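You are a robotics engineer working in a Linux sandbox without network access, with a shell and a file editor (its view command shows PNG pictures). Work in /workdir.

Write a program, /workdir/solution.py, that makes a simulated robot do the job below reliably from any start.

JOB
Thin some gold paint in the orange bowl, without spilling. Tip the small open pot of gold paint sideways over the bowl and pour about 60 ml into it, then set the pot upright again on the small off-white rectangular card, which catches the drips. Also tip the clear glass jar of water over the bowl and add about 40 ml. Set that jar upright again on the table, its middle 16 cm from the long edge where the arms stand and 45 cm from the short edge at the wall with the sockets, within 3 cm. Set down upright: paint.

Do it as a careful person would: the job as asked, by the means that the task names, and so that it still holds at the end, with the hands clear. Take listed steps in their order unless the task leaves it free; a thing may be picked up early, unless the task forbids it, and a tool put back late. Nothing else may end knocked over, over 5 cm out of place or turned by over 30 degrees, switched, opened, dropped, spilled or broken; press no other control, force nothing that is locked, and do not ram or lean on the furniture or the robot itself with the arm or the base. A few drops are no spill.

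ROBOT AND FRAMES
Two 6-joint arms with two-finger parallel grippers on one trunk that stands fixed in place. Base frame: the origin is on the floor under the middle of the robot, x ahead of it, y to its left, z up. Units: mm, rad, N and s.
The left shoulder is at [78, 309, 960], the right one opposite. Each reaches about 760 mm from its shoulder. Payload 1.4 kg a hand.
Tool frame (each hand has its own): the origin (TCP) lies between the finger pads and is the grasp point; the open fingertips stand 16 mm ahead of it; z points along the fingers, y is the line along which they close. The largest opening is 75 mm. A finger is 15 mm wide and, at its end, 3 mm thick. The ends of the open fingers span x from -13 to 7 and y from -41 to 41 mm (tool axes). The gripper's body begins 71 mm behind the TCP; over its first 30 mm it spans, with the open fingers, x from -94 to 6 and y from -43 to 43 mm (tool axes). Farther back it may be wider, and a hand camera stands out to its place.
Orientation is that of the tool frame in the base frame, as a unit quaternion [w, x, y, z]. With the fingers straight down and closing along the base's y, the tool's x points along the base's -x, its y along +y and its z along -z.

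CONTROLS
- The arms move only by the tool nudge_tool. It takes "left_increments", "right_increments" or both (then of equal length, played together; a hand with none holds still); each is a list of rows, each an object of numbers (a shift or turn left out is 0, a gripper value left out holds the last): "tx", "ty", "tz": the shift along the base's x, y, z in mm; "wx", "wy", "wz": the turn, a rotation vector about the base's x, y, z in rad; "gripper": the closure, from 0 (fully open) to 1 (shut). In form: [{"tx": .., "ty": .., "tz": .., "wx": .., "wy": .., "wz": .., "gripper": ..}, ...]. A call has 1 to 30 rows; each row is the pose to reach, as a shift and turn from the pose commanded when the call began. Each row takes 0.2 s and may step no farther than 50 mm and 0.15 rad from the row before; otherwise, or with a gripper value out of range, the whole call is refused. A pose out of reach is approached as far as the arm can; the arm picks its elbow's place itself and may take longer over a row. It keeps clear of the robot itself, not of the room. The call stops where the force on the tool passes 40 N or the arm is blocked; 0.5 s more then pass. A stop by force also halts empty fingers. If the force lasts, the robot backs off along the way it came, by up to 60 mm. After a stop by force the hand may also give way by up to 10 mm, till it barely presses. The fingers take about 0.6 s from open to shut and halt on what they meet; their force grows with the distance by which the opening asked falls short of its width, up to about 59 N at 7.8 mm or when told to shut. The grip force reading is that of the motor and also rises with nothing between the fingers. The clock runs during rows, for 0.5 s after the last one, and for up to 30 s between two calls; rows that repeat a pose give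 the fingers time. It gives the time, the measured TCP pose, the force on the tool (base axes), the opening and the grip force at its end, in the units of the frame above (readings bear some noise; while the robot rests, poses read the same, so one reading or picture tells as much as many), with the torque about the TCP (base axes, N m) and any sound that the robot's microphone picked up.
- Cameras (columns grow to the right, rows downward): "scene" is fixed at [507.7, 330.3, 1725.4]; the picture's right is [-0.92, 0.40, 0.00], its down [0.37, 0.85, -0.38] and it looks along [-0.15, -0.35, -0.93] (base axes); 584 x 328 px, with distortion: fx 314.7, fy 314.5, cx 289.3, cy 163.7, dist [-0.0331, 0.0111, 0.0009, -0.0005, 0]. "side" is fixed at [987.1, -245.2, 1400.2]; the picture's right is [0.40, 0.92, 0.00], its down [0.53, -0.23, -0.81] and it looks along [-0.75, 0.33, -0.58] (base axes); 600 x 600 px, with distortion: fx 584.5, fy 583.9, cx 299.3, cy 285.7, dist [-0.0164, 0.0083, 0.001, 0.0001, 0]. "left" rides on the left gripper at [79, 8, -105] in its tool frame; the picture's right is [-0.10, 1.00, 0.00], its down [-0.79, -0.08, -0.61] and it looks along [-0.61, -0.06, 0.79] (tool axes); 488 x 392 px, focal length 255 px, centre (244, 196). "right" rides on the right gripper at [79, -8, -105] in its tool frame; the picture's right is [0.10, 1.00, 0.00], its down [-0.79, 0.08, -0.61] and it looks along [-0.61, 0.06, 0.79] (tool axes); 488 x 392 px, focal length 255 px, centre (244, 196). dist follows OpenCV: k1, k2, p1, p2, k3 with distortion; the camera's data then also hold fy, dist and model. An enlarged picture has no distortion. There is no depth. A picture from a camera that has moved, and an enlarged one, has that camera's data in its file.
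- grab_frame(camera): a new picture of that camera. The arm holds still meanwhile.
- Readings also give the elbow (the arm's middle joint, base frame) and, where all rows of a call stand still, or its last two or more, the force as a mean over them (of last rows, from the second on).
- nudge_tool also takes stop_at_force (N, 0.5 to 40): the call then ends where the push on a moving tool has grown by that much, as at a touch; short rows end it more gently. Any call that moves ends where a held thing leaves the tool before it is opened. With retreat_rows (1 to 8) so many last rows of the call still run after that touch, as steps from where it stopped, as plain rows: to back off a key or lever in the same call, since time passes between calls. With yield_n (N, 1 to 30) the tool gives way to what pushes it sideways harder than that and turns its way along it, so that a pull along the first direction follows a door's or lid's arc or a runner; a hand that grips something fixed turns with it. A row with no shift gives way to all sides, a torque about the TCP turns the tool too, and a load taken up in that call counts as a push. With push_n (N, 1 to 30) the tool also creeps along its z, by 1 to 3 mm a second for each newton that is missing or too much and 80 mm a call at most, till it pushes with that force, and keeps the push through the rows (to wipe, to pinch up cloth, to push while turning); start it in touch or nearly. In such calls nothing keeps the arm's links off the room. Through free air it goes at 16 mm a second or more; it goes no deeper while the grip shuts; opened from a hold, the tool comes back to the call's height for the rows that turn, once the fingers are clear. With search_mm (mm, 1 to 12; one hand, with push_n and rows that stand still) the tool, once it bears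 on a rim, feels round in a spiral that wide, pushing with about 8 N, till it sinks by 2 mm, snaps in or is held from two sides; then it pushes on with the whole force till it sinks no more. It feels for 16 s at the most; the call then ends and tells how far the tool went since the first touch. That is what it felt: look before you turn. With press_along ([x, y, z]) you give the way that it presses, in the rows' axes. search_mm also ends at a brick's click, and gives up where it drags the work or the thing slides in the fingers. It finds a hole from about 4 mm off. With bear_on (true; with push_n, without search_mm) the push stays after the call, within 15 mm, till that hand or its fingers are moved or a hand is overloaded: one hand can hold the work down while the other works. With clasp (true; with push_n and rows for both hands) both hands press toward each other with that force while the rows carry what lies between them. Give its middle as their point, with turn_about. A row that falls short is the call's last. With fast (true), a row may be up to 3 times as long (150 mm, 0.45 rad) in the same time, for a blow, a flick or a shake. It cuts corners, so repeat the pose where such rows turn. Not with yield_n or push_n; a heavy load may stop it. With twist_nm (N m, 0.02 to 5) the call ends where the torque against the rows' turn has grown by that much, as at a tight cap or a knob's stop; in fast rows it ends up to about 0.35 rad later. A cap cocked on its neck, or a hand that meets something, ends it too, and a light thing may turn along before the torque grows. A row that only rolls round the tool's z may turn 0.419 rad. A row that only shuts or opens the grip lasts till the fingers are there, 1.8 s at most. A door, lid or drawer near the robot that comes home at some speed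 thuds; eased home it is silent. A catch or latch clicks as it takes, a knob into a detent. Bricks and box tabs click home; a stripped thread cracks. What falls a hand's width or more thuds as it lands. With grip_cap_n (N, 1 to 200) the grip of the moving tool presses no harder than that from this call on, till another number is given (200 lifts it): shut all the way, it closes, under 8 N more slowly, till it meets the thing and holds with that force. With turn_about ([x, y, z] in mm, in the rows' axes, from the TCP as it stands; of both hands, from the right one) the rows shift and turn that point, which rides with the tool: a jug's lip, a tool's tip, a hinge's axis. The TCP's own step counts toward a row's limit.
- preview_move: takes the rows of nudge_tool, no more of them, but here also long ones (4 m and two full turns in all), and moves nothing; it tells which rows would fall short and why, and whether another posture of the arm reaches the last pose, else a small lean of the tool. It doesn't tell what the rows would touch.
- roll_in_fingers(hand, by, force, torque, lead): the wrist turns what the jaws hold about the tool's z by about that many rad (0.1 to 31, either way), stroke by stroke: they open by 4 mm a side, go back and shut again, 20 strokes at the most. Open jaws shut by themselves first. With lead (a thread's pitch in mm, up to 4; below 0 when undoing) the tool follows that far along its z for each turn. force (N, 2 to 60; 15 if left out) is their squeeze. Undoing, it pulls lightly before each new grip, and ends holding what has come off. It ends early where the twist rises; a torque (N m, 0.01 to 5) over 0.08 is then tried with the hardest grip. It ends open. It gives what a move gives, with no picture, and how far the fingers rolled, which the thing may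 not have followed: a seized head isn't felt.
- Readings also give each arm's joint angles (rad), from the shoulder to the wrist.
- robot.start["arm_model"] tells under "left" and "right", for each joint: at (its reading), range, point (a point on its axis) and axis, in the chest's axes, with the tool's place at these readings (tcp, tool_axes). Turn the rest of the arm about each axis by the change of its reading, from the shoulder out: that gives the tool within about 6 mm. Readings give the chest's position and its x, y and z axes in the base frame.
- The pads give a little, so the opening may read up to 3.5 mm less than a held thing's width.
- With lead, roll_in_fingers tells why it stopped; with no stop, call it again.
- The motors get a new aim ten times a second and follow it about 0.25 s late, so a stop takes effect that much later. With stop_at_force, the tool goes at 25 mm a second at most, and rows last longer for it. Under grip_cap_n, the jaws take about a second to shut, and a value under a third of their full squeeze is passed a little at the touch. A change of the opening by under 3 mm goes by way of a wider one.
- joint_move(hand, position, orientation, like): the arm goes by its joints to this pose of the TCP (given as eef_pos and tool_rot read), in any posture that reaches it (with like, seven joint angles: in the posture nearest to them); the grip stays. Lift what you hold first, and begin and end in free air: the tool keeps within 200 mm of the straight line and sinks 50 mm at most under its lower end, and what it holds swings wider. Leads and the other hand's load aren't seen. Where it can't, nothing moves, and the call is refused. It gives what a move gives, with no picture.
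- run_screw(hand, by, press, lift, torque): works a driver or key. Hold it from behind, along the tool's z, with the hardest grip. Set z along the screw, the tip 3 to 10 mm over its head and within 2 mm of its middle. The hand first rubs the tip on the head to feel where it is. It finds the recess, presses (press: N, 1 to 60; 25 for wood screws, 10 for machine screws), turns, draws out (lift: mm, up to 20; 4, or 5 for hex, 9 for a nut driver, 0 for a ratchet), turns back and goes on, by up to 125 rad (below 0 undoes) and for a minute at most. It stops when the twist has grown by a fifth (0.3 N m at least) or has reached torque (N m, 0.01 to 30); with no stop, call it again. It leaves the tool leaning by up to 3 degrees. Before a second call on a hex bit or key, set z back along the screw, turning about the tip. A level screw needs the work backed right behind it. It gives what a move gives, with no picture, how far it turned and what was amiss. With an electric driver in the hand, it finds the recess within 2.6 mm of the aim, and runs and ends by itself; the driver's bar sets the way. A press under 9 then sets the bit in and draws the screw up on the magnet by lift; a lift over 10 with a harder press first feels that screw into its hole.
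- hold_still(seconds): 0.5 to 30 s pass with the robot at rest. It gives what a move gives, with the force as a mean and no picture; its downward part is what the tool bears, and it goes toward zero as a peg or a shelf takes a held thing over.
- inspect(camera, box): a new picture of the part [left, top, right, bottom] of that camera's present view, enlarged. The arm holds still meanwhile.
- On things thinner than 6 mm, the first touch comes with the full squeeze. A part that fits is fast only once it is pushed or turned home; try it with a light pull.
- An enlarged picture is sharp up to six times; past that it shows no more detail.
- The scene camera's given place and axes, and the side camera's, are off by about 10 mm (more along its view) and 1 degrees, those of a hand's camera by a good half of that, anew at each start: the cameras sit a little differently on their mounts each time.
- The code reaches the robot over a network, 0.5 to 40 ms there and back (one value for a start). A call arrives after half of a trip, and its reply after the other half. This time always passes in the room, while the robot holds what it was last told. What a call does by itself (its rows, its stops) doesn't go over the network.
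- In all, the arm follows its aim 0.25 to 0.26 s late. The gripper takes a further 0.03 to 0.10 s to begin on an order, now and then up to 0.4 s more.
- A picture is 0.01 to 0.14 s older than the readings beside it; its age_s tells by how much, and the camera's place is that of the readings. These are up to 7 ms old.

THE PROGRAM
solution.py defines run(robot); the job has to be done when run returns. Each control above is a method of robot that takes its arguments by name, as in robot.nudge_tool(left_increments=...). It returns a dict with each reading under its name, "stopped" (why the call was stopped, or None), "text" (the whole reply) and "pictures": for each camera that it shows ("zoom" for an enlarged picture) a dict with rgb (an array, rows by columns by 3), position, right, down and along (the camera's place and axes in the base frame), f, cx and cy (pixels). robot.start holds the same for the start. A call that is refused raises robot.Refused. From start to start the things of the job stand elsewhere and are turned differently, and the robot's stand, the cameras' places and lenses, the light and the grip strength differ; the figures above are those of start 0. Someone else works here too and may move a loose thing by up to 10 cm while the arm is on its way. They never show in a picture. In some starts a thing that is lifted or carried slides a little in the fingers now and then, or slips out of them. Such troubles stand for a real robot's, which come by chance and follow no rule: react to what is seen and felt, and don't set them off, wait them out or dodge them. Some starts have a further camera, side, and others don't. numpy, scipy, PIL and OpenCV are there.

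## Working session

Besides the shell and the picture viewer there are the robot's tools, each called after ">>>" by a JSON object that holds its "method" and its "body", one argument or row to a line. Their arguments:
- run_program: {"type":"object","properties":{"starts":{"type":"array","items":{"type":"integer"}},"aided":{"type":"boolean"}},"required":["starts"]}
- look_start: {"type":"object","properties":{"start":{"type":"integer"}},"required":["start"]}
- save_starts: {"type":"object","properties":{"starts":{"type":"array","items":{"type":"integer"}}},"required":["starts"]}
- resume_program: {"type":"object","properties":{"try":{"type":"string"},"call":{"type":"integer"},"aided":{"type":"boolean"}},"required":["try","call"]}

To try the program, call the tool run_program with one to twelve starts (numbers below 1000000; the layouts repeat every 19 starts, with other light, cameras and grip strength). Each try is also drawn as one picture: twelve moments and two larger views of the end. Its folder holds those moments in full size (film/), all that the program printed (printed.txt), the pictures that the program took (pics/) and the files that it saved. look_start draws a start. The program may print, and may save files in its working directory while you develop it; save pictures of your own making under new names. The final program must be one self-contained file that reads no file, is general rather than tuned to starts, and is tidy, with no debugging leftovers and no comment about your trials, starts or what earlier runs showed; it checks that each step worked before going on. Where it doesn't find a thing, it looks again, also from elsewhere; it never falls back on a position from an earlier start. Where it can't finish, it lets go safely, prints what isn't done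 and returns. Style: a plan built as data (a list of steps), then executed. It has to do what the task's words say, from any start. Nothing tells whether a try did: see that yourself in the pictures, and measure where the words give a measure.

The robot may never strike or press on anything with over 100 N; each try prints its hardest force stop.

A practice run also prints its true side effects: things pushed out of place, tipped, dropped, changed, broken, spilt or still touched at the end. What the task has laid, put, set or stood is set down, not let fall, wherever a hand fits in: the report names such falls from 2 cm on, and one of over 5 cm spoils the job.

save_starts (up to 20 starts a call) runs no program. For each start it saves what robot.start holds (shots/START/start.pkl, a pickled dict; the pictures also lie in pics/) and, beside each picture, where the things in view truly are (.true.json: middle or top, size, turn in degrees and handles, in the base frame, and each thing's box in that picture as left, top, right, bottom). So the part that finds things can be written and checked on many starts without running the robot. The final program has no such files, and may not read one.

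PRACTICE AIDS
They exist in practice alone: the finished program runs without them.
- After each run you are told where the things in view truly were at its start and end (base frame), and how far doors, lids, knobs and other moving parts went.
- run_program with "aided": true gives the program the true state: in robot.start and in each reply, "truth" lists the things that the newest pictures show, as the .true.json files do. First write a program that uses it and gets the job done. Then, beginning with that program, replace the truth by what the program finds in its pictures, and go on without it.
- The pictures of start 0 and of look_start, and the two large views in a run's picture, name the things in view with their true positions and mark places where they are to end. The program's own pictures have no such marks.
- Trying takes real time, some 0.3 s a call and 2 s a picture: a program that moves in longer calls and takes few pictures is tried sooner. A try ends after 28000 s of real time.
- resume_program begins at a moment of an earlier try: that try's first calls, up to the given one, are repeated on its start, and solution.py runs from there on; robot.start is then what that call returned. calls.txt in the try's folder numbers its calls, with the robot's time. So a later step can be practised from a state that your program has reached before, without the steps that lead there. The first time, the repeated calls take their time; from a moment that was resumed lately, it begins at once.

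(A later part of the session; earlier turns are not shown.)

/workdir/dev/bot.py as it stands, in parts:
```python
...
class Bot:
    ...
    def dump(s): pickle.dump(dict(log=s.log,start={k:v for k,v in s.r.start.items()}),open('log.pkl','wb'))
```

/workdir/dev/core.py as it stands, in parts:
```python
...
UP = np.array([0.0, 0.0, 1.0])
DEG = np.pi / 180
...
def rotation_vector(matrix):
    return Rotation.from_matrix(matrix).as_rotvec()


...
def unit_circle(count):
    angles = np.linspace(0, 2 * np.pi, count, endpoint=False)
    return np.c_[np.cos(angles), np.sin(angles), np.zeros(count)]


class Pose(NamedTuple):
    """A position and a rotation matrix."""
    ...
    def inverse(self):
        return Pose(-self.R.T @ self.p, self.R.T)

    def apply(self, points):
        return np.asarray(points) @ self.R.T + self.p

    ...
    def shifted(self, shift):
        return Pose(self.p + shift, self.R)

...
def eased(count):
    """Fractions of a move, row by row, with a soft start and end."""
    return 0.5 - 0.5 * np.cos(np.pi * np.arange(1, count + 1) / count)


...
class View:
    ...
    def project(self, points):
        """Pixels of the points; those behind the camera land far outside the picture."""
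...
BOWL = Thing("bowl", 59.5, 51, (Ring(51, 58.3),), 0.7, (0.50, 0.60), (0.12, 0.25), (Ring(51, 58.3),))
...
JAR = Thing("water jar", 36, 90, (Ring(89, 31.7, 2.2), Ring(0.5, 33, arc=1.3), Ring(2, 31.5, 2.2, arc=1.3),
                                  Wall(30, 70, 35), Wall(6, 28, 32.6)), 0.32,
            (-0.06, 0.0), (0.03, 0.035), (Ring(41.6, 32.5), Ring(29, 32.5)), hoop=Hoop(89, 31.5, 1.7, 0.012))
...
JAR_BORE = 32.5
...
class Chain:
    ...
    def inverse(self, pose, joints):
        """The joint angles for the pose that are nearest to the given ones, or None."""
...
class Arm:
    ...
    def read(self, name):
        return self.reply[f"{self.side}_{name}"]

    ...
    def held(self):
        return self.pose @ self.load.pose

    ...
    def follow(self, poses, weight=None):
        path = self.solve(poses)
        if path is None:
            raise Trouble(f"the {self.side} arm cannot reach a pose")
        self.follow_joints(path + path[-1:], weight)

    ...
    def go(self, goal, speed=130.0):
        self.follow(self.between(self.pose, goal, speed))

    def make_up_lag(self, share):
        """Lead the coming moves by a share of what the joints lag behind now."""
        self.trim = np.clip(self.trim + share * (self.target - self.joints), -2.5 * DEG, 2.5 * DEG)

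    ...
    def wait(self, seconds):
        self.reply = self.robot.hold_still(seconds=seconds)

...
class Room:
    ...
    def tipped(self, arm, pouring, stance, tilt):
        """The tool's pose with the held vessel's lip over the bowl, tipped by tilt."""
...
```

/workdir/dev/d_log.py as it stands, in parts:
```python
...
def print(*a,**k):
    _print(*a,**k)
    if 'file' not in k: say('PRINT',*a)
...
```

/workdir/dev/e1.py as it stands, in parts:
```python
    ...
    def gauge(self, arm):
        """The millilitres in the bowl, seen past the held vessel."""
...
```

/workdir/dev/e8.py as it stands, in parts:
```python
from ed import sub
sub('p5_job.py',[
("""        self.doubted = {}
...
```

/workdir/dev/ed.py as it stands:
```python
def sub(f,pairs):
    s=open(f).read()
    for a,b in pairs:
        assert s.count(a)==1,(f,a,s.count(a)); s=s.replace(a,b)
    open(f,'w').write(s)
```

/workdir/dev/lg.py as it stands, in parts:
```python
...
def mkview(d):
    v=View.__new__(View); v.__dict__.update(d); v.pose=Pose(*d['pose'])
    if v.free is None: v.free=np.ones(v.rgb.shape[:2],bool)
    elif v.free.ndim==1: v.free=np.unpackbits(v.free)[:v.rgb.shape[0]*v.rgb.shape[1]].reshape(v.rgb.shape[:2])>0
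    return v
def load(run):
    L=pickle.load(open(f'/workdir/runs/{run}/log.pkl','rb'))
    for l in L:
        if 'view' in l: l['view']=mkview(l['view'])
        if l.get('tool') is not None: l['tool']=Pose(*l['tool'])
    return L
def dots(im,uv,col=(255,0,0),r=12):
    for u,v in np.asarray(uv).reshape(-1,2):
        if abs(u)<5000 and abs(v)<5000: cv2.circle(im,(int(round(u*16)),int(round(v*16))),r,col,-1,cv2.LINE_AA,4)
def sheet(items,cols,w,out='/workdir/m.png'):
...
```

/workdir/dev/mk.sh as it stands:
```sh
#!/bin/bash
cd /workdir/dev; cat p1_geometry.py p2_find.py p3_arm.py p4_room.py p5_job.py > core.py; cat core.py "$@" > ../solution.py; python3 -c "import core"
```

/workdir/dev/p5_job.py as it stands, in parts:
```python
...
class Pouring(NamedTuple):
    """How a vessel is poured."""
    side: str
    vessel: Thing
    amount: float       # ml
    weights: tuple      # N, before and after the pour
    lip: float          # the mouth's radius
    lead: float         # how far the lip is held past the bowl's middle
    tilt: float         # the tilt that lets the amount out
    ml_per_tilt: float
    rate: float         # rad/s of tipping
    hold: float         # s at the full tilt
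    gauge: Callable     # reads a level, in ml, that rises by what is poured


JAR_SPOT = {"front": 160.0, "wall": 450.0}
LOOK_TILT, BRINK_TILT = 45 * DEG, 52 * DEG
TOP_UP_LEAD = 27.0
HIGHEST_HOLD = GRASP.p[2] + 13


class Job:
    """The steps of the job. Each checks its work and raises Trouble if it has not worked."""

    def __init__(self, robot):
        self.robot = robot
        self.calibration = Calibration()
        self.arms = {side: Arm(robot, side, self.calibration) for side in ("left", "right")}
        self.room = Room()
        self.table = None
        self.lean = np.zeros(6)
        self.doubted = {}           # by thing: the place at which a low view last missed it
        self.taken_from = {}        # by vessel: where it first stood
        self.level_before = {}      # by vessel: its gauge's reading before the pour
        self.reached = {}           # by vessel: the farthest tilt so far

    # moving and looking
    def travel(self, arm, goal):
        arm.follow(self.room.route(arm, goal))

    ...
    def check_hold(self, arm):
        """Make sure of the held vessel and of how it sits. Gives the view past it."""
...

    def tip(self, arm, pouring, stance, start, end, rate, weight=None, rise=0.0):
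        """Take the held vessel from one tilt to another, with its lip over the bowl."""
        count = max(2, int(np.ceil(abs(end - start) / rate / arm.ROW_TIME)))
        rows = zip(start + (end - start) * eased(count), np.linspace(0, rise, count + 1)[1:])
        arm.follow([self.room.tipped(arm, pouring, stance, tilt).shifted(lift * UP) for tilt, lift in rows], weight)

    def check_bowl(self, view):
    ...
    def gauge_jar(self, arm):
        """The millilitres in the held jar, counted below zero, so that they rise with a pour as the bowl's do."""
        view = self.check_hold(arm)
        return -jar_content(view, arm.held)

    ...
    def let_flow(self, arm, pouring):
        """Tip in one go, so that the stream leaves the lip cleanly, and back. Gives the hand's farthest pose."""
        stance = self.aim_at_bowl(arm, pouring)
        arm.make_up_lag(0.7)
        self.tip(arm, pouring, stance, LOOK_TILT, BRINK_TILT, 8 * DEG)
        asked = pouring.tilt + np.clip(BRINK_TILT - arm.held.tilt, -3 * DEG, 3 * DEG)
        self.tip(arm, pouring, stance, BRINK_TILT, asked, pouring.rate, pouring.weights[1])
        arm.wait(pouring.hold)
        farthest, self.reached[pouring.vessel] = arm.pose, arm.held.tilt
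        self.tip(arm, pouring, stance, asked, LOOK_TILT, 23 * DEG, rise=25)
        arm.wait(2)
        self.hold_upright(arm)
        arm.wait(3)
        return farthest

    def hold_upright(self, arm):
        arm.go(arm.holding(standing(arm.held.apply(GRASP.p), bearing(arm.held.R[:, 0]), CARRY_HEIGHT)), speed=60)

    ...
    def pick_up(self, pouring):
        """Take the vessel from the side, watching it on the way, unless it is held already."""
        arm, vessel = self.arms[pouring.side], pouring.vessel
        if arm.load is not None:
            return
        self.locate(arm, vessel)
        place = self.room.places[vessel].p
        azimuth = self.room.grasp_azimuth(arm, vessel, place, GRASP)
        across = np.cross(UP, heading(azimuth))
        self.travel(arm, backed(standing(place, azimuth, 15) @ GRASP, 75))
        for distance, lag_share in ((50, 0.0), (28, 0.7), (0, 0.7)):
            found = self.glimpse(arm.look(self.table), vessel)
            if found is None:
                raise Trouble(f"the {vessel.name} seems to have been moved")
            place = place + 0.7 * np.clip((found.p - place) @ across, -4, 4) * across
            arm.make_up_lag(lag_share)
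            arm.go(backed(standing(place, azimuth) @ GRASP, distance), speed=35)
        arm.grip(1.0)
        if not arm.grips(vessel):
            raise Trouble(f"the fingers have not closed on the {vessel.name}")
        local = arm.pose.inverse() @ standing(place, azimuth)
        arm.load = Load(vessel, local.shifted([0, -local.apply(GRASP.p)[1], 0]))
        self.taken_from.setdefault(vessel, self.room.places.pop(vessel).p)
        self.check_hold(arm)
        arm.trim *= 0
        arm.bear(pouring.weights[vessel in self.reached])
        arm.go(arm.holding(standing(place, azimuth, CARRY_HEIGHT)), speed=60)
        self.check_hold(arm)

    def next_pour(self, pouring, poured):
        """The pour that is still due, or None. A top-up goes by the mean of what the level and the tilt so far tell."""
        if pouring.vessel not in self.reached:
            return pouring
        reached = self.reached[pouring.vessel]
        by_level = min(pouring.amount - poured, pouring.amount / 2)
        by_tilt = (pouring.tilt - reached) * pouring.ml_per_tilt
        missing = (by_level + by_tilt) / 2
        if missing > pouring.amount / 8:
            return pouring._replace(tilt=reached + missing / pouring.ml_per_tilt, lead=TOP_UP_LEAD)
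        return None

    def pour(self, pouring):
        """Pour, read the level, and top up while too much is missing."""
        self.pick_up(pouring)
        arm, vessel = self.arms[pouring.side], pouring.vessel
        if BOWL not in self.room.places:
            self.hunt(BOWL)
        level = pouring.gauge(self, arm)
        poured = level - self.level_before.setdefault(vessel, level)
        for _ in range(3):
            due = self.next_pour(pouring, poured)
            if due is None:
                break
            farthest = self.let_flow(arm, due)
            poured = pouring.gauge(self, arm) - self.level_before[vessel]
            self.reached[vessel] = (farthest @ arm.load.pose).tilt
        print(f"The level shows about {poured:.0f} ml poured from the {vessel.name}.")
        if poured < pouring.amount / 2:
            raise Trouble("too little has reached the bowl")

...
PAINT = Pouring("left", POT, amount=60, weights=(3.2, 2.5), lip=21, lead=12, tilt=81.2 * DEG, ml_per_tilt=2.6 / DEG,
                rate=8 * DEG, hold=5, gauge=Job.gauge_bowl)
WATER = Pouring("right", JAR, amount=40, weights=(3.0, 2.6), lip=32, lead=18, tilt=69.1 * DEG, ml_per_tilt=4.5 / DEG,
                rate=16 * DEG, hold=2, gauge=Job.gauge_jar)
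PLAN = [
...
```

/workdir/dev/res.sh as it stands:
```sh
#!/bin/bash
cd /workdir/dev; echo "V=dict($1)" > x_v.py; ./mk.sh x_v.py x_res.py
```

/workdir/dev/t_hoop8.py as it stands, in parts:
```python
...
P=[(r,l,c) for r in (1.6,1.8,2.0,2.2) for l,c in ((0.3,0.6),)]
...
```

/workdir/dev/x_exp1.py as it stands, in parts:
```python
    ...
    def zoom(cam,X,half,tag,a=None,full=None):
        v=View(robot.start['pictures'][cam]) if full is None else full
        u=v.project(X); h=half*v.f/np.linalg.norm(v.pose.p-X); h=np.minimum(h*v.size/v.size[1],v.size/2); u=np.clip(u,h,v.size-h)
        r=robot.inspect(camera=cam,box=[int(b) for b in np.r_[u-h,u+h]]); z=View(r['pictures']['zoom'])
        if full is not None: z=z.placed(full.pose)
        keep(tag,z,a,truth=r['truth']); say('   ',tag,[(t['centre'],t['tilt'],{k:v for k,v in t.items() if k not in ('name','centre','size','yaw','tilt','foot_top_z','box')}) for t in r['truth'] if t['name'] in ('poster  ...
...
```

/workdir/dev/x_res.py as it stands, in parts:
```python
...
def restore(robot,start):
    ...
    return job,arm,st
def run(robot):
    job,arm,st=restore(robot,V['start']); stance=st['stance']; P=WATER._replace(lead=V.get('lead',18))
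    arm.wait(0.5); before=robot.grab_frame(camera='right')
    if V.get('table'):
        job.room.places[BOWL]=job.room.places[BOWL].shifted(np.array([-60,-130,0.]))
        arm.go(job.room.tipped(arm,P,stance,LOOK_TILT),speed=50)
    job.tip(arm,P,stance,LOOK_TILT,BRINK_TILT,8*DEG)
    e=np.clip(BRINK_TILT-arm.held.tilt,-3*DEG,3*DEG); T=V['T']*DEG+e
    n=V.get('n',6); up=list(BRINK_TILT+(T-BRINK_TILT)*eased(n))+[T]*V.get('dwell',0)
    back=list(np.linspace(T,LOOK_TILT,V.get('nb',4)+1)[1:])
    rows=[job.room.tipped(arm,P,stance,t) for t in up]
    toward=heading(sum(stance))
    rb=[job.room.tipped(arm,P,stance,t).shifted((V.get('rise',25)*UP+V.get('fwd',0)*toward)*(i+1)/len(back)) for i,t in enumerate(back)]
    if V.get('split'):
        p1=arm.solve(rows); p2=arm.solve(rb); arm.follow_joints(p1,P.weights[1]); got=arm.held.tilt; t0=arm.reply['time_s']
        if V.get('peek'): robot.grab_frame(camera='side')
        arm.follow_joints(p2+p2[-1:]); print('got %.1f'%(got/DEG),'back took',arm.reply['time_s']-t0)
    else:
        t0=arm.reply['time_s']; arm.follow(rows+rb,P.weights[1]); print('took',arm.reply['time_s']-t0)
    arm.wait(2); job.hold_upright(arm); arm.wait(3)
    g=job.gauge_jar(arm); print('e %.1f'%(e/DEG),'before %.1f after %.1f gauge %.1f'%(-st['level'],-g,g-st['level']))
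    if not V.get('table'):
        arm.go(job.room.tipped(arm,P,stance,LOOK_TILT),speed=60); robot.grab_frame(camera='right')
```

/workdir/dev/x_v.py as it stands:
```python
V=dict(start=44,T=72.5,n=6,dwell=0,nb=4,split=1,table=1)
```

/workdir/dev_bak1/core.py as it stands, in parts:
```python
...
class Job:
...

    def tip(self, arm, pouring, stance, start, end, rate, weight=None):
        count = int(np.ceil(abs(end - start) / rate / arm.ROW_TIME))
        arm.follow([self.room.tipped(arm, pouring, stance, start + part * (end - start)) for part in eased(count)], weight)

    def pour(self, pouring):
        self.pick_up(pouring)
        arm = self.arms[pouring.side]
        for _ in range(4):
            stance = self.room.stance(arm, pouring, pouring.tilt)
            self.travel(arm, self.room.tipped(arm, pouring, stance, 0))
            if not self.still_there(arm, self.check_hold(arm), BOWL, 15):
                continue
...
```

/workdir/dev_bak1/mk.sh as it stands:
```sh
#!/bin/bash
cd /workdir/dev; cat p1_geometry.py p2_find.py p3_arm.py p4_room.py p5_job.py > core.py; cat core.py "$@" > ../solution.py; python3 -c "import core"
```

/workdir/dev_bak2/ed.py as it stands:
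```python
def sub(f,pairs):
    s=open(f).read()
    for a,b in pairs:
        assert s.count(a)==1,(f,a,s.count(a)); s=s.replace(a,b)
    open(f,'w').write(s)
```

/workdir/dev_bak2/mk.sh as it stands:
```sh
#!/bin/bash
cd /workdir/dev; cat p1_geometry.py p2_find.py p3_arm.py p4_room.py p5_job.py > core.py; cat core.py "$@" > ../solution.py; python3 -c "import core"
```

```bash
cd /workdir/dev; cat t_wl2.py | head -60; grep -n "JAR_BORE" p2_find.py | head -3; sed -n '/^def bowl_content/,/^def jar_content/p' p2_find.py; ls ../runs/031*/pics ../runs/023_start156/pics | tr '\n' ' '; python3 - <<'E'
import glob,cv2
from lg import sheet
F=[sorted(glob.glob(f'../runs/{a}*/pics/*right.png'))[-1] for a in ('031','032','033','034')]
Z=[sorted(glob.glob(f'../runs/{a}*/pics/*zoom.png'))[-1] for a in ('031','032','033','034')]
sheet([(f[8:11],cv2.imread(f)[100:,130:370,::-1].copy()) for f in F]+[(f[8:11],cv2.imread(f)[...,::-1].copy()) for f in Z],4,480)
E
```

```text
from lg import *
D=pickle.load(open('wl.pkl','rb'))
H=np.arange(18,48,0.25)
def water(view,held,r,c,w,d):
    around=unit_circle(72); around=around[abs(around@heading(bearing(view.pose.p-held.p)))>0.5]
    sh=blur(np.log(view.rgb+12.0),0.6)
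    px=view.project(held.apply(H[:,None]*UP)[:,None]+r*around)
    out=np.sign(around@(held.p-view.pose.p))[:,None]*[0,d]
    ins,outs=sample(sh,px-out),sample(sh,px+out)
    step=np.linalg.norm(ins-outs,axis=-1); mess=np.linalg.norm(ins-np.median(ins,1,keepdims=True),axis=-1)
    return (step/(step+w*mess+c)).mean(1)
for P in [(32.5,0.03,1,1.5),(32.5,0.03,2,1.5),(32.5,0.03,4,1.5),(32.5,0.1,2,1.5),(32.5,0.03,2,1.0),(32.5,0.03,2,2.0),(33,0.03,2,1.5),(32,0.03,2,1.5)]:
    o=[]
    for t,v,h in D:
        s=water(mkview(v),Pose(*h),*P); k=s.argmax(); o.append((H[k],s[k]-s[abs(H-H[k])>2].max()))
    o=np.array(o); print(P,' '.join('%.1f'%x for x in o[:,0]),np.sort(o[:,1])[[0,1,2,12]].round(2))
print([t for t,*_ in D])
79:JAR_BORE = 32.5
214:    pixels = view.project(held.apply(heights[:, None] * UP)[:, None] + JAR_BORE * around)
219:    return np.pi * JAR_BORE ** 2 * heights[(step / (step + 2 * clutter + 0.03)).mean(1).argmax()] / 1000
def bowl_content(view, bowl):
    """The millilitres in the bowl, from where the orange of its far wall meets the liquid."""
    heights = np.arange(7, 42, 0.25)
    radii = np.interp(heights, BOWL_DEPTHS, BOWL_RADII)
    around = np.array([heading(bearing(bowl.p - view.pose.p) + turn) for turn in np.linspace(-50, 50, 41) * DEG])
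    pixels = view.project(bowl.p + radii[:, None, None] * around + heights[:, None, None] * UP)
    shade, shown = np.log(sample(view.rgb, pixels) + 6.0), view.sees(pixels)
    redness = np.ma.array(shade[..., 0] - shade[..., 1], mask=~shown)
    rises = redness[10:] - redness[:-10]
    steps = np.convolve(np.ma.median(rises, axis=1).filled(0) * (rises.count(1) > 9), np.ones(7) / 7, "same")
    return np.interp(heights[steps.argmax() + 5], BOWL_DEPTHS, BOWL_VOLUMES) if steps.max() > 0.06 else 0.0


def jar_content(view, held):
../runs/023_start156/pics: 000_left.json 000_left.png 000_right.json 000_right.png 000_scene.json 000_scene.png 000_side.json 000_side.png 004_scene.json 004_scene.png 005_zoom.json 005_zoom.png 006_zoom.json 006_zoom.png 007_zoom.json 007_zoom.png 008_zoom.json 008_zoom.png 009_zoom.json 009_zoom.png 010_zoom.json 010_zoom.png 011_zoom.json 011_zoom.png 012_zoom.json 012_zoom.png 013_zoom.json 013_zoom.png 014_right.json 014_right.png 017_right.json 017_right.png 020_right.json 020_right.png 025_left.json 025_left.png 028_left.json 028_left.png 031_left.json 031_left.png 033_left.json 033_left.png 036_left.json 036_left.png 039_left.json 039_left.png 040_zoom.json 040_zoom.png 044_left.json 044_left.png 045_zoom.json 045_zoom.png 048_left.json 048_left.png 049_zoom.json 049_zoom.png 053_left.json 053_left.png 054_zoom.json 054_zoom.png 067_left.json 067_left.png 068_zoom.json 068_zoom.png 070_left.json 070_left.png 071_zoom.json 071_zoom.png 074_left.json 074_left.png 075_zoom.json 075_zoom.png 084_left.json 084_left.png 088_right.json 088_right.png 091_right.json 091_right.png 093_right.json 093_right.png 096_right.json 096_right.png 098_right.json 098_right.png 101_right.json 101_right.png 102_zoom.json 102_zoom.png 106_right.json 106_right.png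 107_zoom.json 107_zoom.png 108_right.json 108_right.png 109_zoom.json 109_zoom.png 113_right.json 113_right.png 114_zoom.json 114_zoom.png 123_right.json 123_right.png 124_zoom.json 124_zoom.png 128_right.json 128_right.png 129_zoom.json 129_zoom.png 138_right.json 138_right.png 139_zoom.json 139_zoom.png 143_right.json 143_right.png 144_zoom.json 144_zoom.png 153_right.json 153_right.png 154_zoom.json 154_zoom.png 157_right.json 157_right.png 158_zoom.json 158_zoom.png 165_right.json 165_right.png  ../runs/031_start156/pics: 115_zoom.json 115_zoom.png 117_right.json 117_right.png 126_right.json 126_right.png 127_zoom.json 127_zoom.png 
```

View /workdir/m.png

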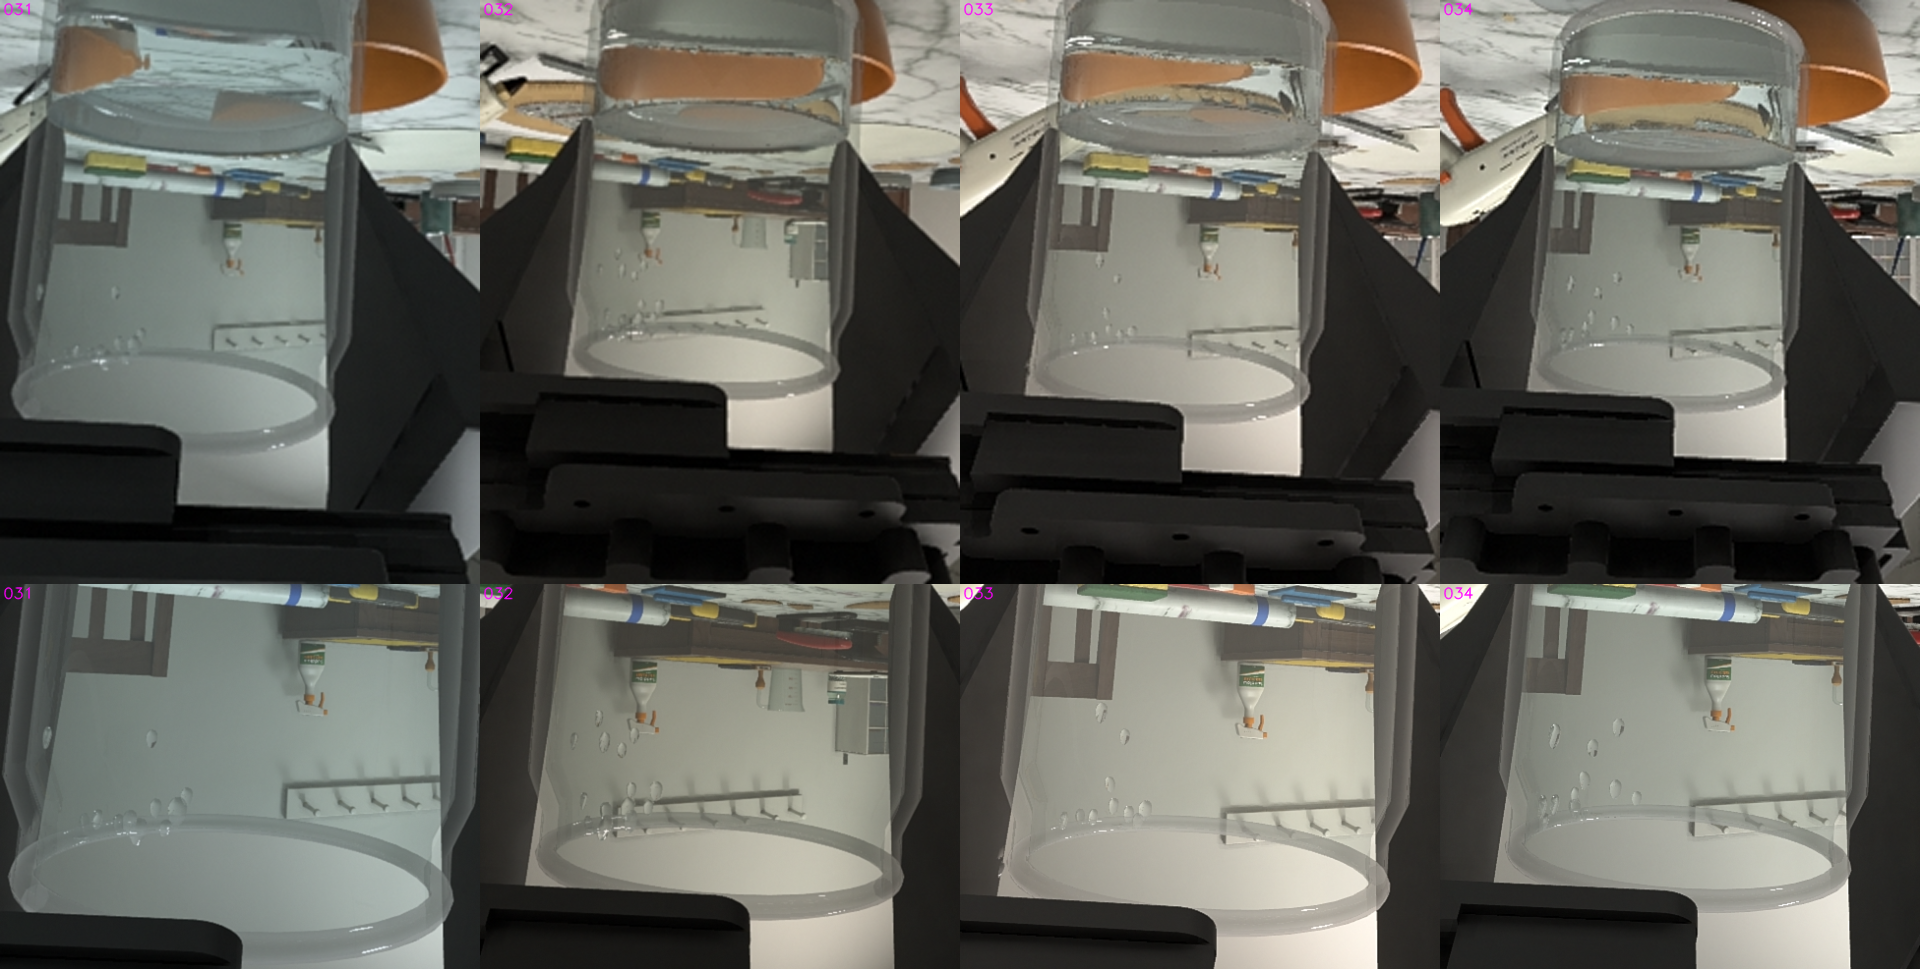

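```bash
cd /workdir/dev; sed -n '/^def slide/,/^def /p' p2_find.py; cat >> x_res.py <<'E'
_jc=jar_content
def jar_content(view,held):
    pickle.dump((dict(vars(view),pose=tuple(view.pose)),tuple(held)),open('gauge.pkl','wb')); return _jc(view,held)
_slide=slide
def slide(view,hoop,held,pads):
    r=_slide(view,hoop,held,pads); d=held.inverse()@r
    pickle.dump((dict(vars(view),pose=tuple(view.pose)),tuple(held),tuple(r),pads),open('slide.pkl','wb'))
    print('SLIDE drop %.1f turn %.1f'%(-(d.apply(pads)-pads)[2],-rotation_vector(d.R)[1]/DEG)); return r
E
./res.sh "start=156,T=72.5,n=6,dwell=0,nb=4,split=1,table=1"
```

```text
def slide(view, hoop, held, pads):
    """The pose of a held vessel that may have slid down and turned about the pads, from the edges of its hoop."""
    drops, turns = np.mgrid[-3:40:0.2, -2:13:0.5].reshape(2, -1)
    axes = Rotation.from_rotvec(np.outer(turns * DEG, [0, -1, 0])).as_matrix()
    shifts = pads - axes @ pads - drops[:, None] * UP
    around = np.array([point for point in unit_circle(44) if abs(point[0]) > 0.3])
    core = hoop.radius * around + hoop.height * UP
    aside = np.cross(np.cross(UP, around), core - held.inverse().apply(view.pose.p))
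    aside *= hoop.tube / np.linalg.norm(aside, axis=1, keepdims=True)
    down, across = np.linalg.norm(np.gradient(blur(np.log(view.rgb + 12.0), 1.0), axis=(0, 1)), axis=-1)
    steps = np.maximum(down - 0.7 * across, 0)
    inner, outer = (sample(steps, view.project(held.apply(edge @ axes.transpose(0, 2, 1) + shifts[:, None])))
                    for edge in (core - aside, core + aside))
    scores = np.sqrt(inner / (inner + hoop.contrast) * outer / (outer + hoop.contrast)).mean(1)
    best = np.argmax(scores - 0.004 * np.hypot(drops, turns))
    return held @ Pose(shifts[best], axes[best])


def bowl_content(view, bowl):
```

>>> {"method": "resume_program", "body": {
  "try": "025_start156",
  "call": 92
}}

```text
start 156: the program ran to its end; ended at 230 s after 11 calls; force stops 0; side effects: spilled 35 ml or g; rinse jar is still touched; something was spilt; picture: runs/035_start156/film.png
truly, at the start (base frame, mm): poster paint jar middle [394.0, 49.0, 793.0], turned 51.0 degrees; bead bowl middle [472.0, -87.0, 775.0], turned 14.0 degrees; cardboard gift tag middle [505.0, 191.0, 751.0], turned 114.0 degrees; rinsing jar middle [367.0, -307.0, 795.0], turned -168.0 degrees; craft table front top [445.0, 20.0, 750.0], turned -90.0 degrees; lid middle [380.0, 170.0, 757.0], turned -90.0 degrees
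truly, at the end (base frame, mm): poster paint jar middle [507.0, 190.0, 795.0], turned 89.0 degrees; bead bowl middle [472.0, -87.0, 775.0], turned 14.0 degrees; cardboard gift tag middle [505.0, 191.0, 751.0], turned 114.0 degrees; rinsing jar middle [373.0, -202.0, 871.0], turned -99.0 degrees; craft table front top [445.0, 20.0, 750.0], turned -90.0 degrees; glue gun stand middle [693.0, -193.0, 766.0], turned to -0.0 degrees (shut 0.0, open 135.0); glue gun switch middle [725.0, -278.0, 839.0], slid to -0.0 (shut 0.0, open 9.0); glue gun middle [731.0, -254.0, 778.0], turned 124.0 degrees; glue gun trigger middle [739.0, -267.0, 794.0], turned to -0.0 degrees (shut 0.0, open 16.0); lid middle [380.0, 170.0, 757.0], turned -90.0 degrees; loaded glue stick middle [753.0, -287.0, 868.0], turned 124.0 degrees
truly, parts that move: glue gun stand turns from 0 (shut) to 135 (open) degrees: -0 at the start, -0 to -0 on the way, -0 at the end; glue gun switch slides from 0 (shut) to 9 (open) mm: -0 at the start, -0 to -0 on the way, -0 at the end; glue gun trigger turns from 0 (shut) to 16 (open) degrees: -0 at the start, -0 to -0 on the way, -0 at the end
got 71.7 back took 1.6999999999999886
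SLIDE drop -0.4 turn -0.0
e 0.7 before 139.4 after 95.4 gauge 44.0
```

```bash
cd /workdir/dev; cat > t_g.py <<'E'
from lg import *
import sys,glob
d=glob.glob(f'../runs/{sys.argv[1]}_*')[0]
v,h=pickle.load(open(d+'/gauge.pkl','rb')); v=mkview(v); h=Pose(*h)
im=cv2.resize(v.rgb,None,fx=3,fy=3,interpolation=cv2.INTER_CUBIC); raw=im.copy()
hh=jar_content(v,h)*1000/np.pi/JAR_BORE**2; print(hh,h.tilt/DEG)
for r,z,c in ((32.5,hh,(255,0,0)),(36,0,(0,255,0)),(JAR.hoop.radius,JAR.hoop.height,(0,0,255))):
    dots(im,(v.project(h.apply(z*UP)+r*unit_circle(72))+0.5)*3-0.5,c,20)
sheet([('',raw[150:1100,350:1100].copy()),('',im[150:1100,350:1100].copy())],2,750)
E
python3 t_g.py 035
```

```text
28.75 1.8187011504167299
```

View /workdir/m.png

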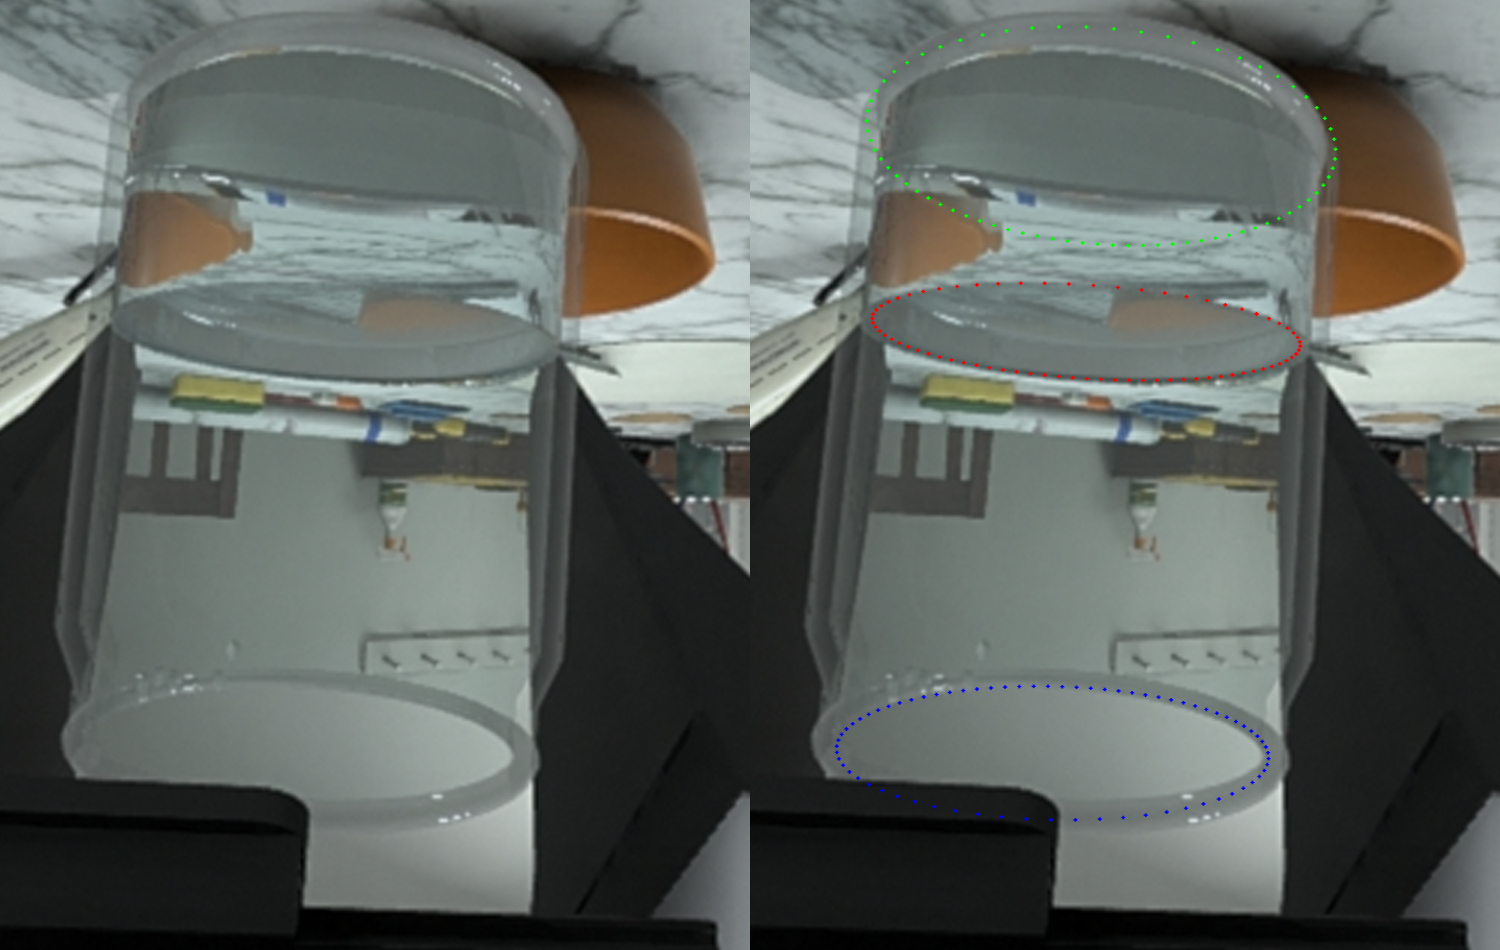

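```bash
cd /workdir/dev; python3 - <<'E'
import glob,cv2
from lg import sheet
a=cv2.imread(glob.glob('../runs/027*/pics/121_side.png')[0])[302:509,125:333,::-1].copy()
it=[('peak',a)]
for n in (108,123,138,153):
    it.append((n,cv2.imread(f'../runs/023_start156/pics/{n}_right.png')[40:300,110:370,::-1].copy()))
sheet(it,5,400)
E
```

```text
(no output)
```

View /workdir/m.png

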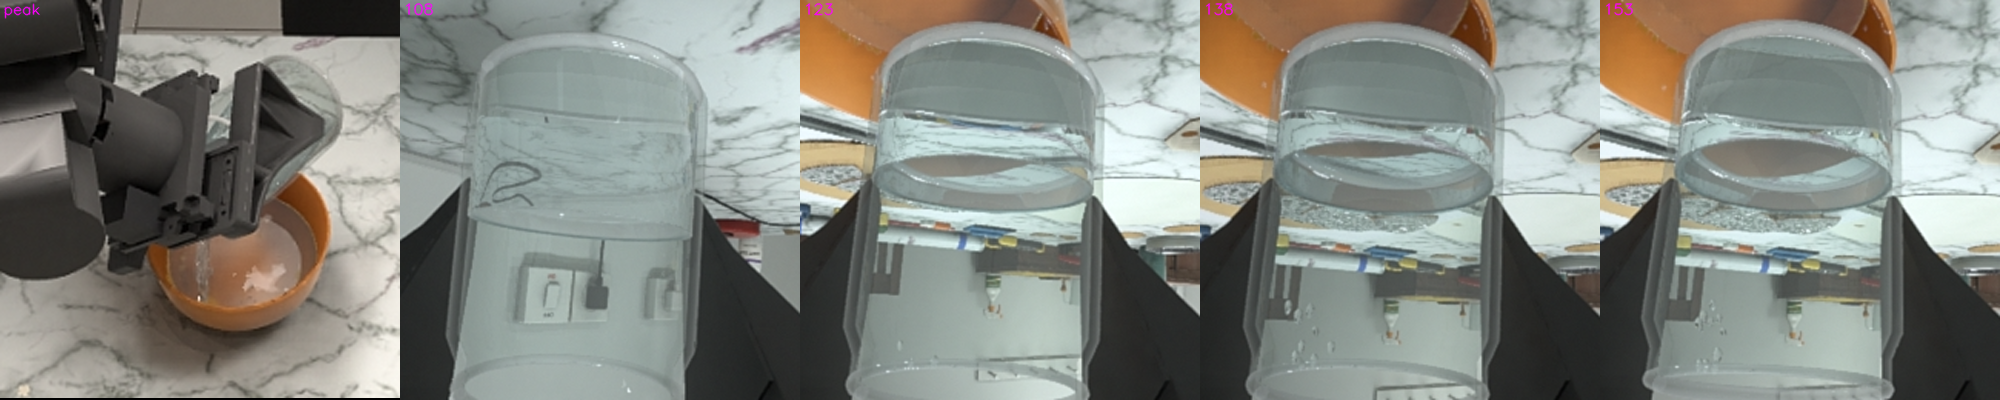

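```bash
cd /workdir/dev; cp p5_job.py ../dev_bak2/p5_job_v1.py; python3 - <<'E'
from ed import sub
sub('p5_job.py',[
('''    ml_per_tilt: float
    rate: float         # rad/s of tipping
    hold: float         # s at the full tilt
    gauge: Callable     # reads a level, in ml, that rises by what is poured
''','''    ml_per_tilt: float
    rate: float         # rad/s of tipping
    hold: float         # s at the full tilt; none for a thin liquid, whose waning stream would run down the wall
    again: float        # ml that a second pour to the same tilt lets out
    gauge: Callable     # reads a level, in ml, that rises by what is poured

    def let_out(self, tilt):
        """The millilitres to be expected if this tilt is reached."""
        return self.amount + (tilt - self.tilt) * self.ml_per_tilt

    def topped_up(self, total):
        """The further pour that brings the amount to this total."""
        return self._replace(amount=total, tilt=self.tilt + (total - self.again - self.amount) / self.ml_per_tilt,
                             lead=self.lead + TOP_UP_LEAD)
'''),
('TOP_UP_LEAD = 27.0','TOP_UP_LEAD = 12.0'),
('''        self.reached = {}           # by vessel: the farthest tilt so far
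''','''        self.expected = {}          # by vessel: the ml that its tilts so far should have let out
'''),
('''    def tip(self, arm, pouring, stance, start, end, rate, weight=None, rise=0.0):
        """Take the held vessel from one tilt to another, with its lip over the bowl."""
        count = max(2, int(np.ceil(abs(end - start) / rate / arm.ROW_TIME)))
        rows = zip(start + (end - start) * eased(count), np.linspace(0, rise, count + 1)[1:])
        arm.follow([self.room.tipped(arm, pouring, stance, tilt).shifted(lift * UP) for tilt, lift in rows], weight)
''','''    def tip(self, arm, pouring, stance, start, end, rate, weight=None):
        """Take the held vessel gently from one tilt to another, with its lip over the bowl."""
        count = max(2, int(np.ceil(abs(end - start) / rate / arm.ROW_TIME)))
        tilts = start + (end - start) * eased(count)
        arm.follow([self.room.tipped(arm, pouring, stance, tilt) for tilt in tilts], weight)

    def cut_flow(self, arm, pouring, stance, start):
        """Tip the held vessel briskly back from a tilt, lifting it."""
        rows = np.linspace((start, 0), (LOOK_TILT, 25), 1 + round((start - LOOK_TILT) / (5.5 * DEG)))[1:]
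        arm.follow([self.room.tipped(arm, pouring, stance, tilt).shifted(lift * UP) for tilt, lift in rows])
'''),
('''        arm.wait(pouring.hold)
        farthest, self.reached[pouring.vessel] = arm.pose, arm.held.tilt
        self.tip(arm, pouring, stance, asked, LOOK_TILT, 23 * DEG, rise=25)
''','''        if pouring.hold:
            arm.wait(pouring.hold)
        farthest, self.expected[pouring.vessel] = arm.pose, pouring.let_out(arm.held.tilt)
        self.cut_flow(arm, pouring, stance, asked)
'''),
('pouring.weights[vessel in self.reached]','pouring.weights[vessel in self.expected]'),
('''        """The pour that is still due, or None. A top-up goes by the mean of what the level and the tilt so far tell."""
        if pouring.vessel not in self.reached:
            return pouring
        reached = self.reached[pouring.vessel]
        by_level = min(pouring.amount - poured, pouring.amount / 2)
        by_tilt = (pouring.tilt - reached) * pouring.ml_per_tilt
        missing = (by_level + by_tilt) / 2
        if missing > pouring.amount / 8:
            return pouring._replace(tilt=reached + missing / pouring.ml_per_tilt, lead=TOP_UP_LEAD)
        return None
''','''        """The pour that is still due, or None. A top-up goes by the mean of what the level and the tilts tell."""
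        if pouring.vessel not in self.expected:
            return pouring
        expected = self.expected[pouring.vessel]
        missing = pouring.amount - (max(poured, pouring.amount / 2) + expected) / 2
        return pouring.topped_up(expected + missing) if missing > pouring.amount / 8 else None
'''),
('''            self.reached[vessel] = (farthest @ arm.load.pose).tilt
''','''            self.expected[vessel] = due.let_out((farthest @ arm.load.pose).tilt)
'''),
('rate=8 * DEG, hold=5, gauge','rate=8 * DEG, hold=5, again=0, gauge'),
('''lip=32, lead=18, tilt=69.1 * DEG, ml_per_tilt=4.5 / DEG,
                rate=16 * DEG, hold=2, gauge''','''lip=32, lead=6, tilt=72.6 * DEG, ml_per_tilt=4.0 / DEG,
                rate=24 * DEG, hold=0, again=9, gauge'''),
])
E
python3 - <<'E'
s=open('/workdir/dev/x_res.py').read()
i=s.index('def run(robot)'); j=s.index('_jc=jar_content')
s=s[:i]+'''def run(robot):
    job,arm,st=restore(robot,V['start']); stance=st['stance']; P=WATER._replace(lead=V.get('lead',WATER.lead),tilt=V.get('T',WATER.tilt/DEG)*DEG)
    if V.get('table'): job.room.places[BOWL]=job.room.places[BOWL].shifted(np.array([-60,-130,0.]))
    job.hold_upright(arm); arm.trim*=0; arm.wait(1); g0=job.gauge_jar(arm); print('before %.1f'%-g0)
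    def aim(arm,pouring):
        job.travel(arm,job.room.tipped(arm,pouring,stance,0)); arm.make_up_lag(0.5); job.tip(arm,pouring,stance,0,LOOK_TILT,18*DEG); job.check_hold(arm); return stance
    job.aim_at_bowl=aim
    cut=job.cut_flow
    def cut_flow(*a):
        if V.get('peek'): robot.grab_frame(camera='side')
        t0=arm.reply['time_s']; got=arm.held.tilt; cut(*a); print('got %.1f back %.1f'%(got/DEG,arm.reply['time_s']-t0))
    job.cut_flow=cut_flow
    for due in [P]+[P.topped_up(t) for t in V.get('more',[])]:
        job.let_flow(arm,due); print('expected %.1f gauge %.1f'%(job.expected[JAR],job.gauge_jar(arm)-g0))
    if not V.get('table'):
        arm.go(job.room.tipped(arm,P,stance,LOOK_TILT),speed=60); robot.grab_frame(camera='right')
'''
open('/workdir/dev/x_res.py','w').write(s)
E
./res.sh "start=156,table=1"
```

```text
(no output)
```

>>> {"method": "resume_program", "body": {
  "try": "025_start156",
  "call": 92
}}

```text
start 156: the program ran to its end; ended at 238 s after 16 calls; force stops 0; side effects: spilled 37 ml or g; rinse jar is still touched; something was spilt; picture: runs/036_start156/film.png
truly, at the start (base frame, mm): poster paint jar middle [394.0, 49.0, 793.0], turned 51.0 degrees; bead bowl middle [472.0, -87.0, 775.0], turned 14.0 degrees; cardboard gift tag middle [505.0, 191.0, 751.0], turned 114.0 degrees; rinsing jar middle [367.0, -307.0, 795.0], turned -168.0 degrees; craft table front top [445.0, 20.0, 750.0], turned -90.0 degrees; lid middle [380.0, 170.0, 757.0], turned -90.0 degrees
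truly, at the end (base frame, mm): poster paint jar middle [507.0, 190.0, 795.0], turned 89.0 degrees; bead bowl middle [472.0, -87.0, 775.0], turned 14.0 degrees; cardboard gift tag middle [505.0, 191.0, 751.0], turned 114.0 degrees; rinsing jar middle [363.0, -195.0, 872.0], turned -99.0 degrees; craft table front top [445.0, 20.0, 750.0], turned -90.0 degrees; glue gun stand middle [693.0, -193.0, 766.0], turned to -0.0 degrees (shut 0.0, open 135.0); glue gun switch middle [725.0, -278.0, 839.0], slid to -0.0 (shut 0.0, open 9.0); lid middle [380.0, 170.0, 757.0], turned -90.0 degrees; glue gun middle [731.0, -254.0, 778.0], turned 124.0 degrees; glue gun trigger middle [739.0, -267.0, 794.0], turned to -0.0 degrees (shut 0.0, open 16.0); loaded glue stick middle [753.0, -287.0, 868.0], turned 124.0 degrees
truly, parts that move: glue gun stand turns from 0 (shut) to 135 (open) degrees: -0 at the start, -0 to -0 on the way, -0 at the end; glue gun switch slides from 0 (shut) to 9 (open) mm: -0 at the start, -0 to -0 on the way, -0 at the end; glue gun trigger turns from 0 (shut) to 16 (open) degrees: -0 at the start, -0 to -0 on the way, -0 at the end
before 131.1
got 72.0 back 1.8
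expected 37.6 gauge 39.8
```

```bash
cd /workdir/dev; ./res.sh "start=158,table=1"
```

```text
(no output)
```

>>> {"method": "resume_program", "body": {
  "try": "025_start158",
  "call": 92
}}

```text
start 158: the program ran to its end; ended at 237 s after 16 calls; force stops 0; side effects: spilled 38 ml or g; rinse jar is still touched; something was spilt; picture: runs/037_start158/film.png
truly, at the start (base frame, mm): poster paint jar middle [517.0, 79.0, 793.0], turned 90.0 degrees; bead bowl middle [487.0, -78.0, 775.0], turned 52.0 degrees; cardboard gift tag middle [467.0, 225.0, 751.0], turned -46.0 degrees; rinsing jar middle [358.0, -275.0, 795.0], turned 144.0 degrees; craft table front top [395.0, 70.0, 750.0], turned -90.0 degrees; lid middle [330.0, 220.0, 757.0], turned -90.0 degrees; glue gun stand middle [643.0, -143.0, 766.0], turned to -0.0 degrees (shut 0.0, open 135.0); loaded glue stick middle [703.0, -237.0, 868.0], turned 124.0 degrees; plain cardboard petal middle [604.0, 575.0, 751.0], turned -76.0 degrees; glue gun middle [681.0, -204.0, 778.0], turned 124.0 degrees
truly, at the end (base frame, mm): poster paint jar middle [468.0, 224.0, 795.0], turned 119.0 degrees; bead bowl middle [487.0, -78.0, 775.0], turned 52.0 degrees; cardboard gift tag middle [467.0, 225.0, 751.0], turned -46.0 degrees; rinsing jar middle [383.0, -187.0, 872.0], turned 123.0 degrees; craft table front top [395.0, 70.0, 750.0], turned -90.0 degrees; glue gun stand middle [643.0, -143.0, 766.0], turned to -0.0 degrees (shut 0.0, open 135.0); glue gun switch middle [675.0, -228.0, 839.0], slid to -0.0 (shut 0.0, open 9.0); glue gun middle [681.0, -204.0, 778.0], turned 124.0 degrees; glue gun trigger middle [689.0, -217.0, 794.0], turned to -0.0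 degrees (shut 0.0, open 16.0); loaded glue stick middle [703.0, -237.0, 868.0], turned 124.0 degrees; lid middle [330.0, 220.0, 757.0], turned -90.0 degrees; narrow mirror petal middle [777.0, -38.0, 757.0], turned -90.0 degrees
truly, parts that move: glue gun stand turns from 0 (shut) to 135 (open) degrees: -0 at the start, -0 to -0 on the way, -0 at the end; glue gun switch slides from 0 (shut) to 9 (open) mm: -0 at the start, -0 to -0 on the way, -0 at the end; glue gun trigger turns from 0 (shut) to 16 (open) degrees: -0 at the start, -0 to -0 on the way, -0 at the end
before 136.9
got 72.0 back 1.7
expected 37.4 gauge 41.5
```

```bash
cd /workdir/dev; ./res.sh "start=157,table=1,T=69.6,more=[52]"
```

```text
(no output)
```

>>> {"method": "resume_program", "body": {
  "try": "025_start157",
  "call": 91
}}

```text
start 157: the program ran to its end; ended at 260 s after 28 calls; force stops 0; side effects: spilled 34 ml or g; rinse jar is still touched; something was spilt; picture: runs/038_start157/film.png
truly, at the start (base frame, mm): poster paint jar middle [450.0, 100.0, 793.0], turned -90.0 degrees; bead bowl middle [433.0, -28.0, 775.0], turned -59.0 degrees; cardboard gift tag middle [438.0, 299.0, 751.0], turned 66.0 degrees; rinsing jar middle [357.0, -315.0, 795.0], turned 80.0 degrees; craft table front top [395.0, 70.0, 750.0], turned -90.0 degrees; lid middle [330.0, 220.0, 757.0], turned -90.0 degrees; glue gun stand middle [643.0, -143.0, 766.0], turned to -0.0 degrees (shut 0.0, open 135.0); glue gun middle [681.0, -204.0, 778.0], turned 124.0 degrees
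truly, at the end (base frame, mm): poster paint jar middle [438.0, 299.0, 795.0], turned -40.0 degrees; bead bowl middle [433.0, -28.0, 775.0], turned -59.0 degrees; cardboard gift tag middle [438.0, 299.0, 751.0], turned 66.0 degrees; rinsing jar middle [337.0, -143.0, 871.0], turned 158.0 degrees; craft table front top [395.0, 70.0, 750.0], turned -90.0 degrees; glue gun stand middle [643.0, -143.0, 766.0], turned to -0.0 degrees (shut 0.0, open 135.0); glue gun switch middle [675.0, -228.0, 839.0], slid to -0.0 (shut 0.0, open 9.0); glue gun middle [681.0, -204.0, 778.0], turned 124.0 degrees; glue gun trigger middle [689.0, -217.0, 794.0], turned to -0.0 degrees (shut 0.0, open 16.0); loaded glue stick middle [703.0, -237.0, 868.0], turned 124.0 degrees; lid middle [330.0, 220.0, 757.0], turned -90.0 degrees
truly, parts that move: glue gun stand turns from 0 (shut) to 135 (open) degrees: -0 at the start, -0 to -0 on the way, -0 at the end; glue gun switch slides from 0 (shut) to 9 (open) mm: -0 at the start, -0 to -0 on the way, -0 at the end; glue gun trigger turns from 0 (shut) to 16 (open) degrees: -0 at the start, -0 to -0 on the way, -0 at the end
before 137.7
got 68.9 back 1.7
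expected 37.3 gauge 25.7
got 69.7 back 1.7
expected 49.4 gauge 35.7
```

```bash
cd /workdir/dev; ./res.sh "start=44,peek=1,more=[46,54]"
```

```text
(no output)
```

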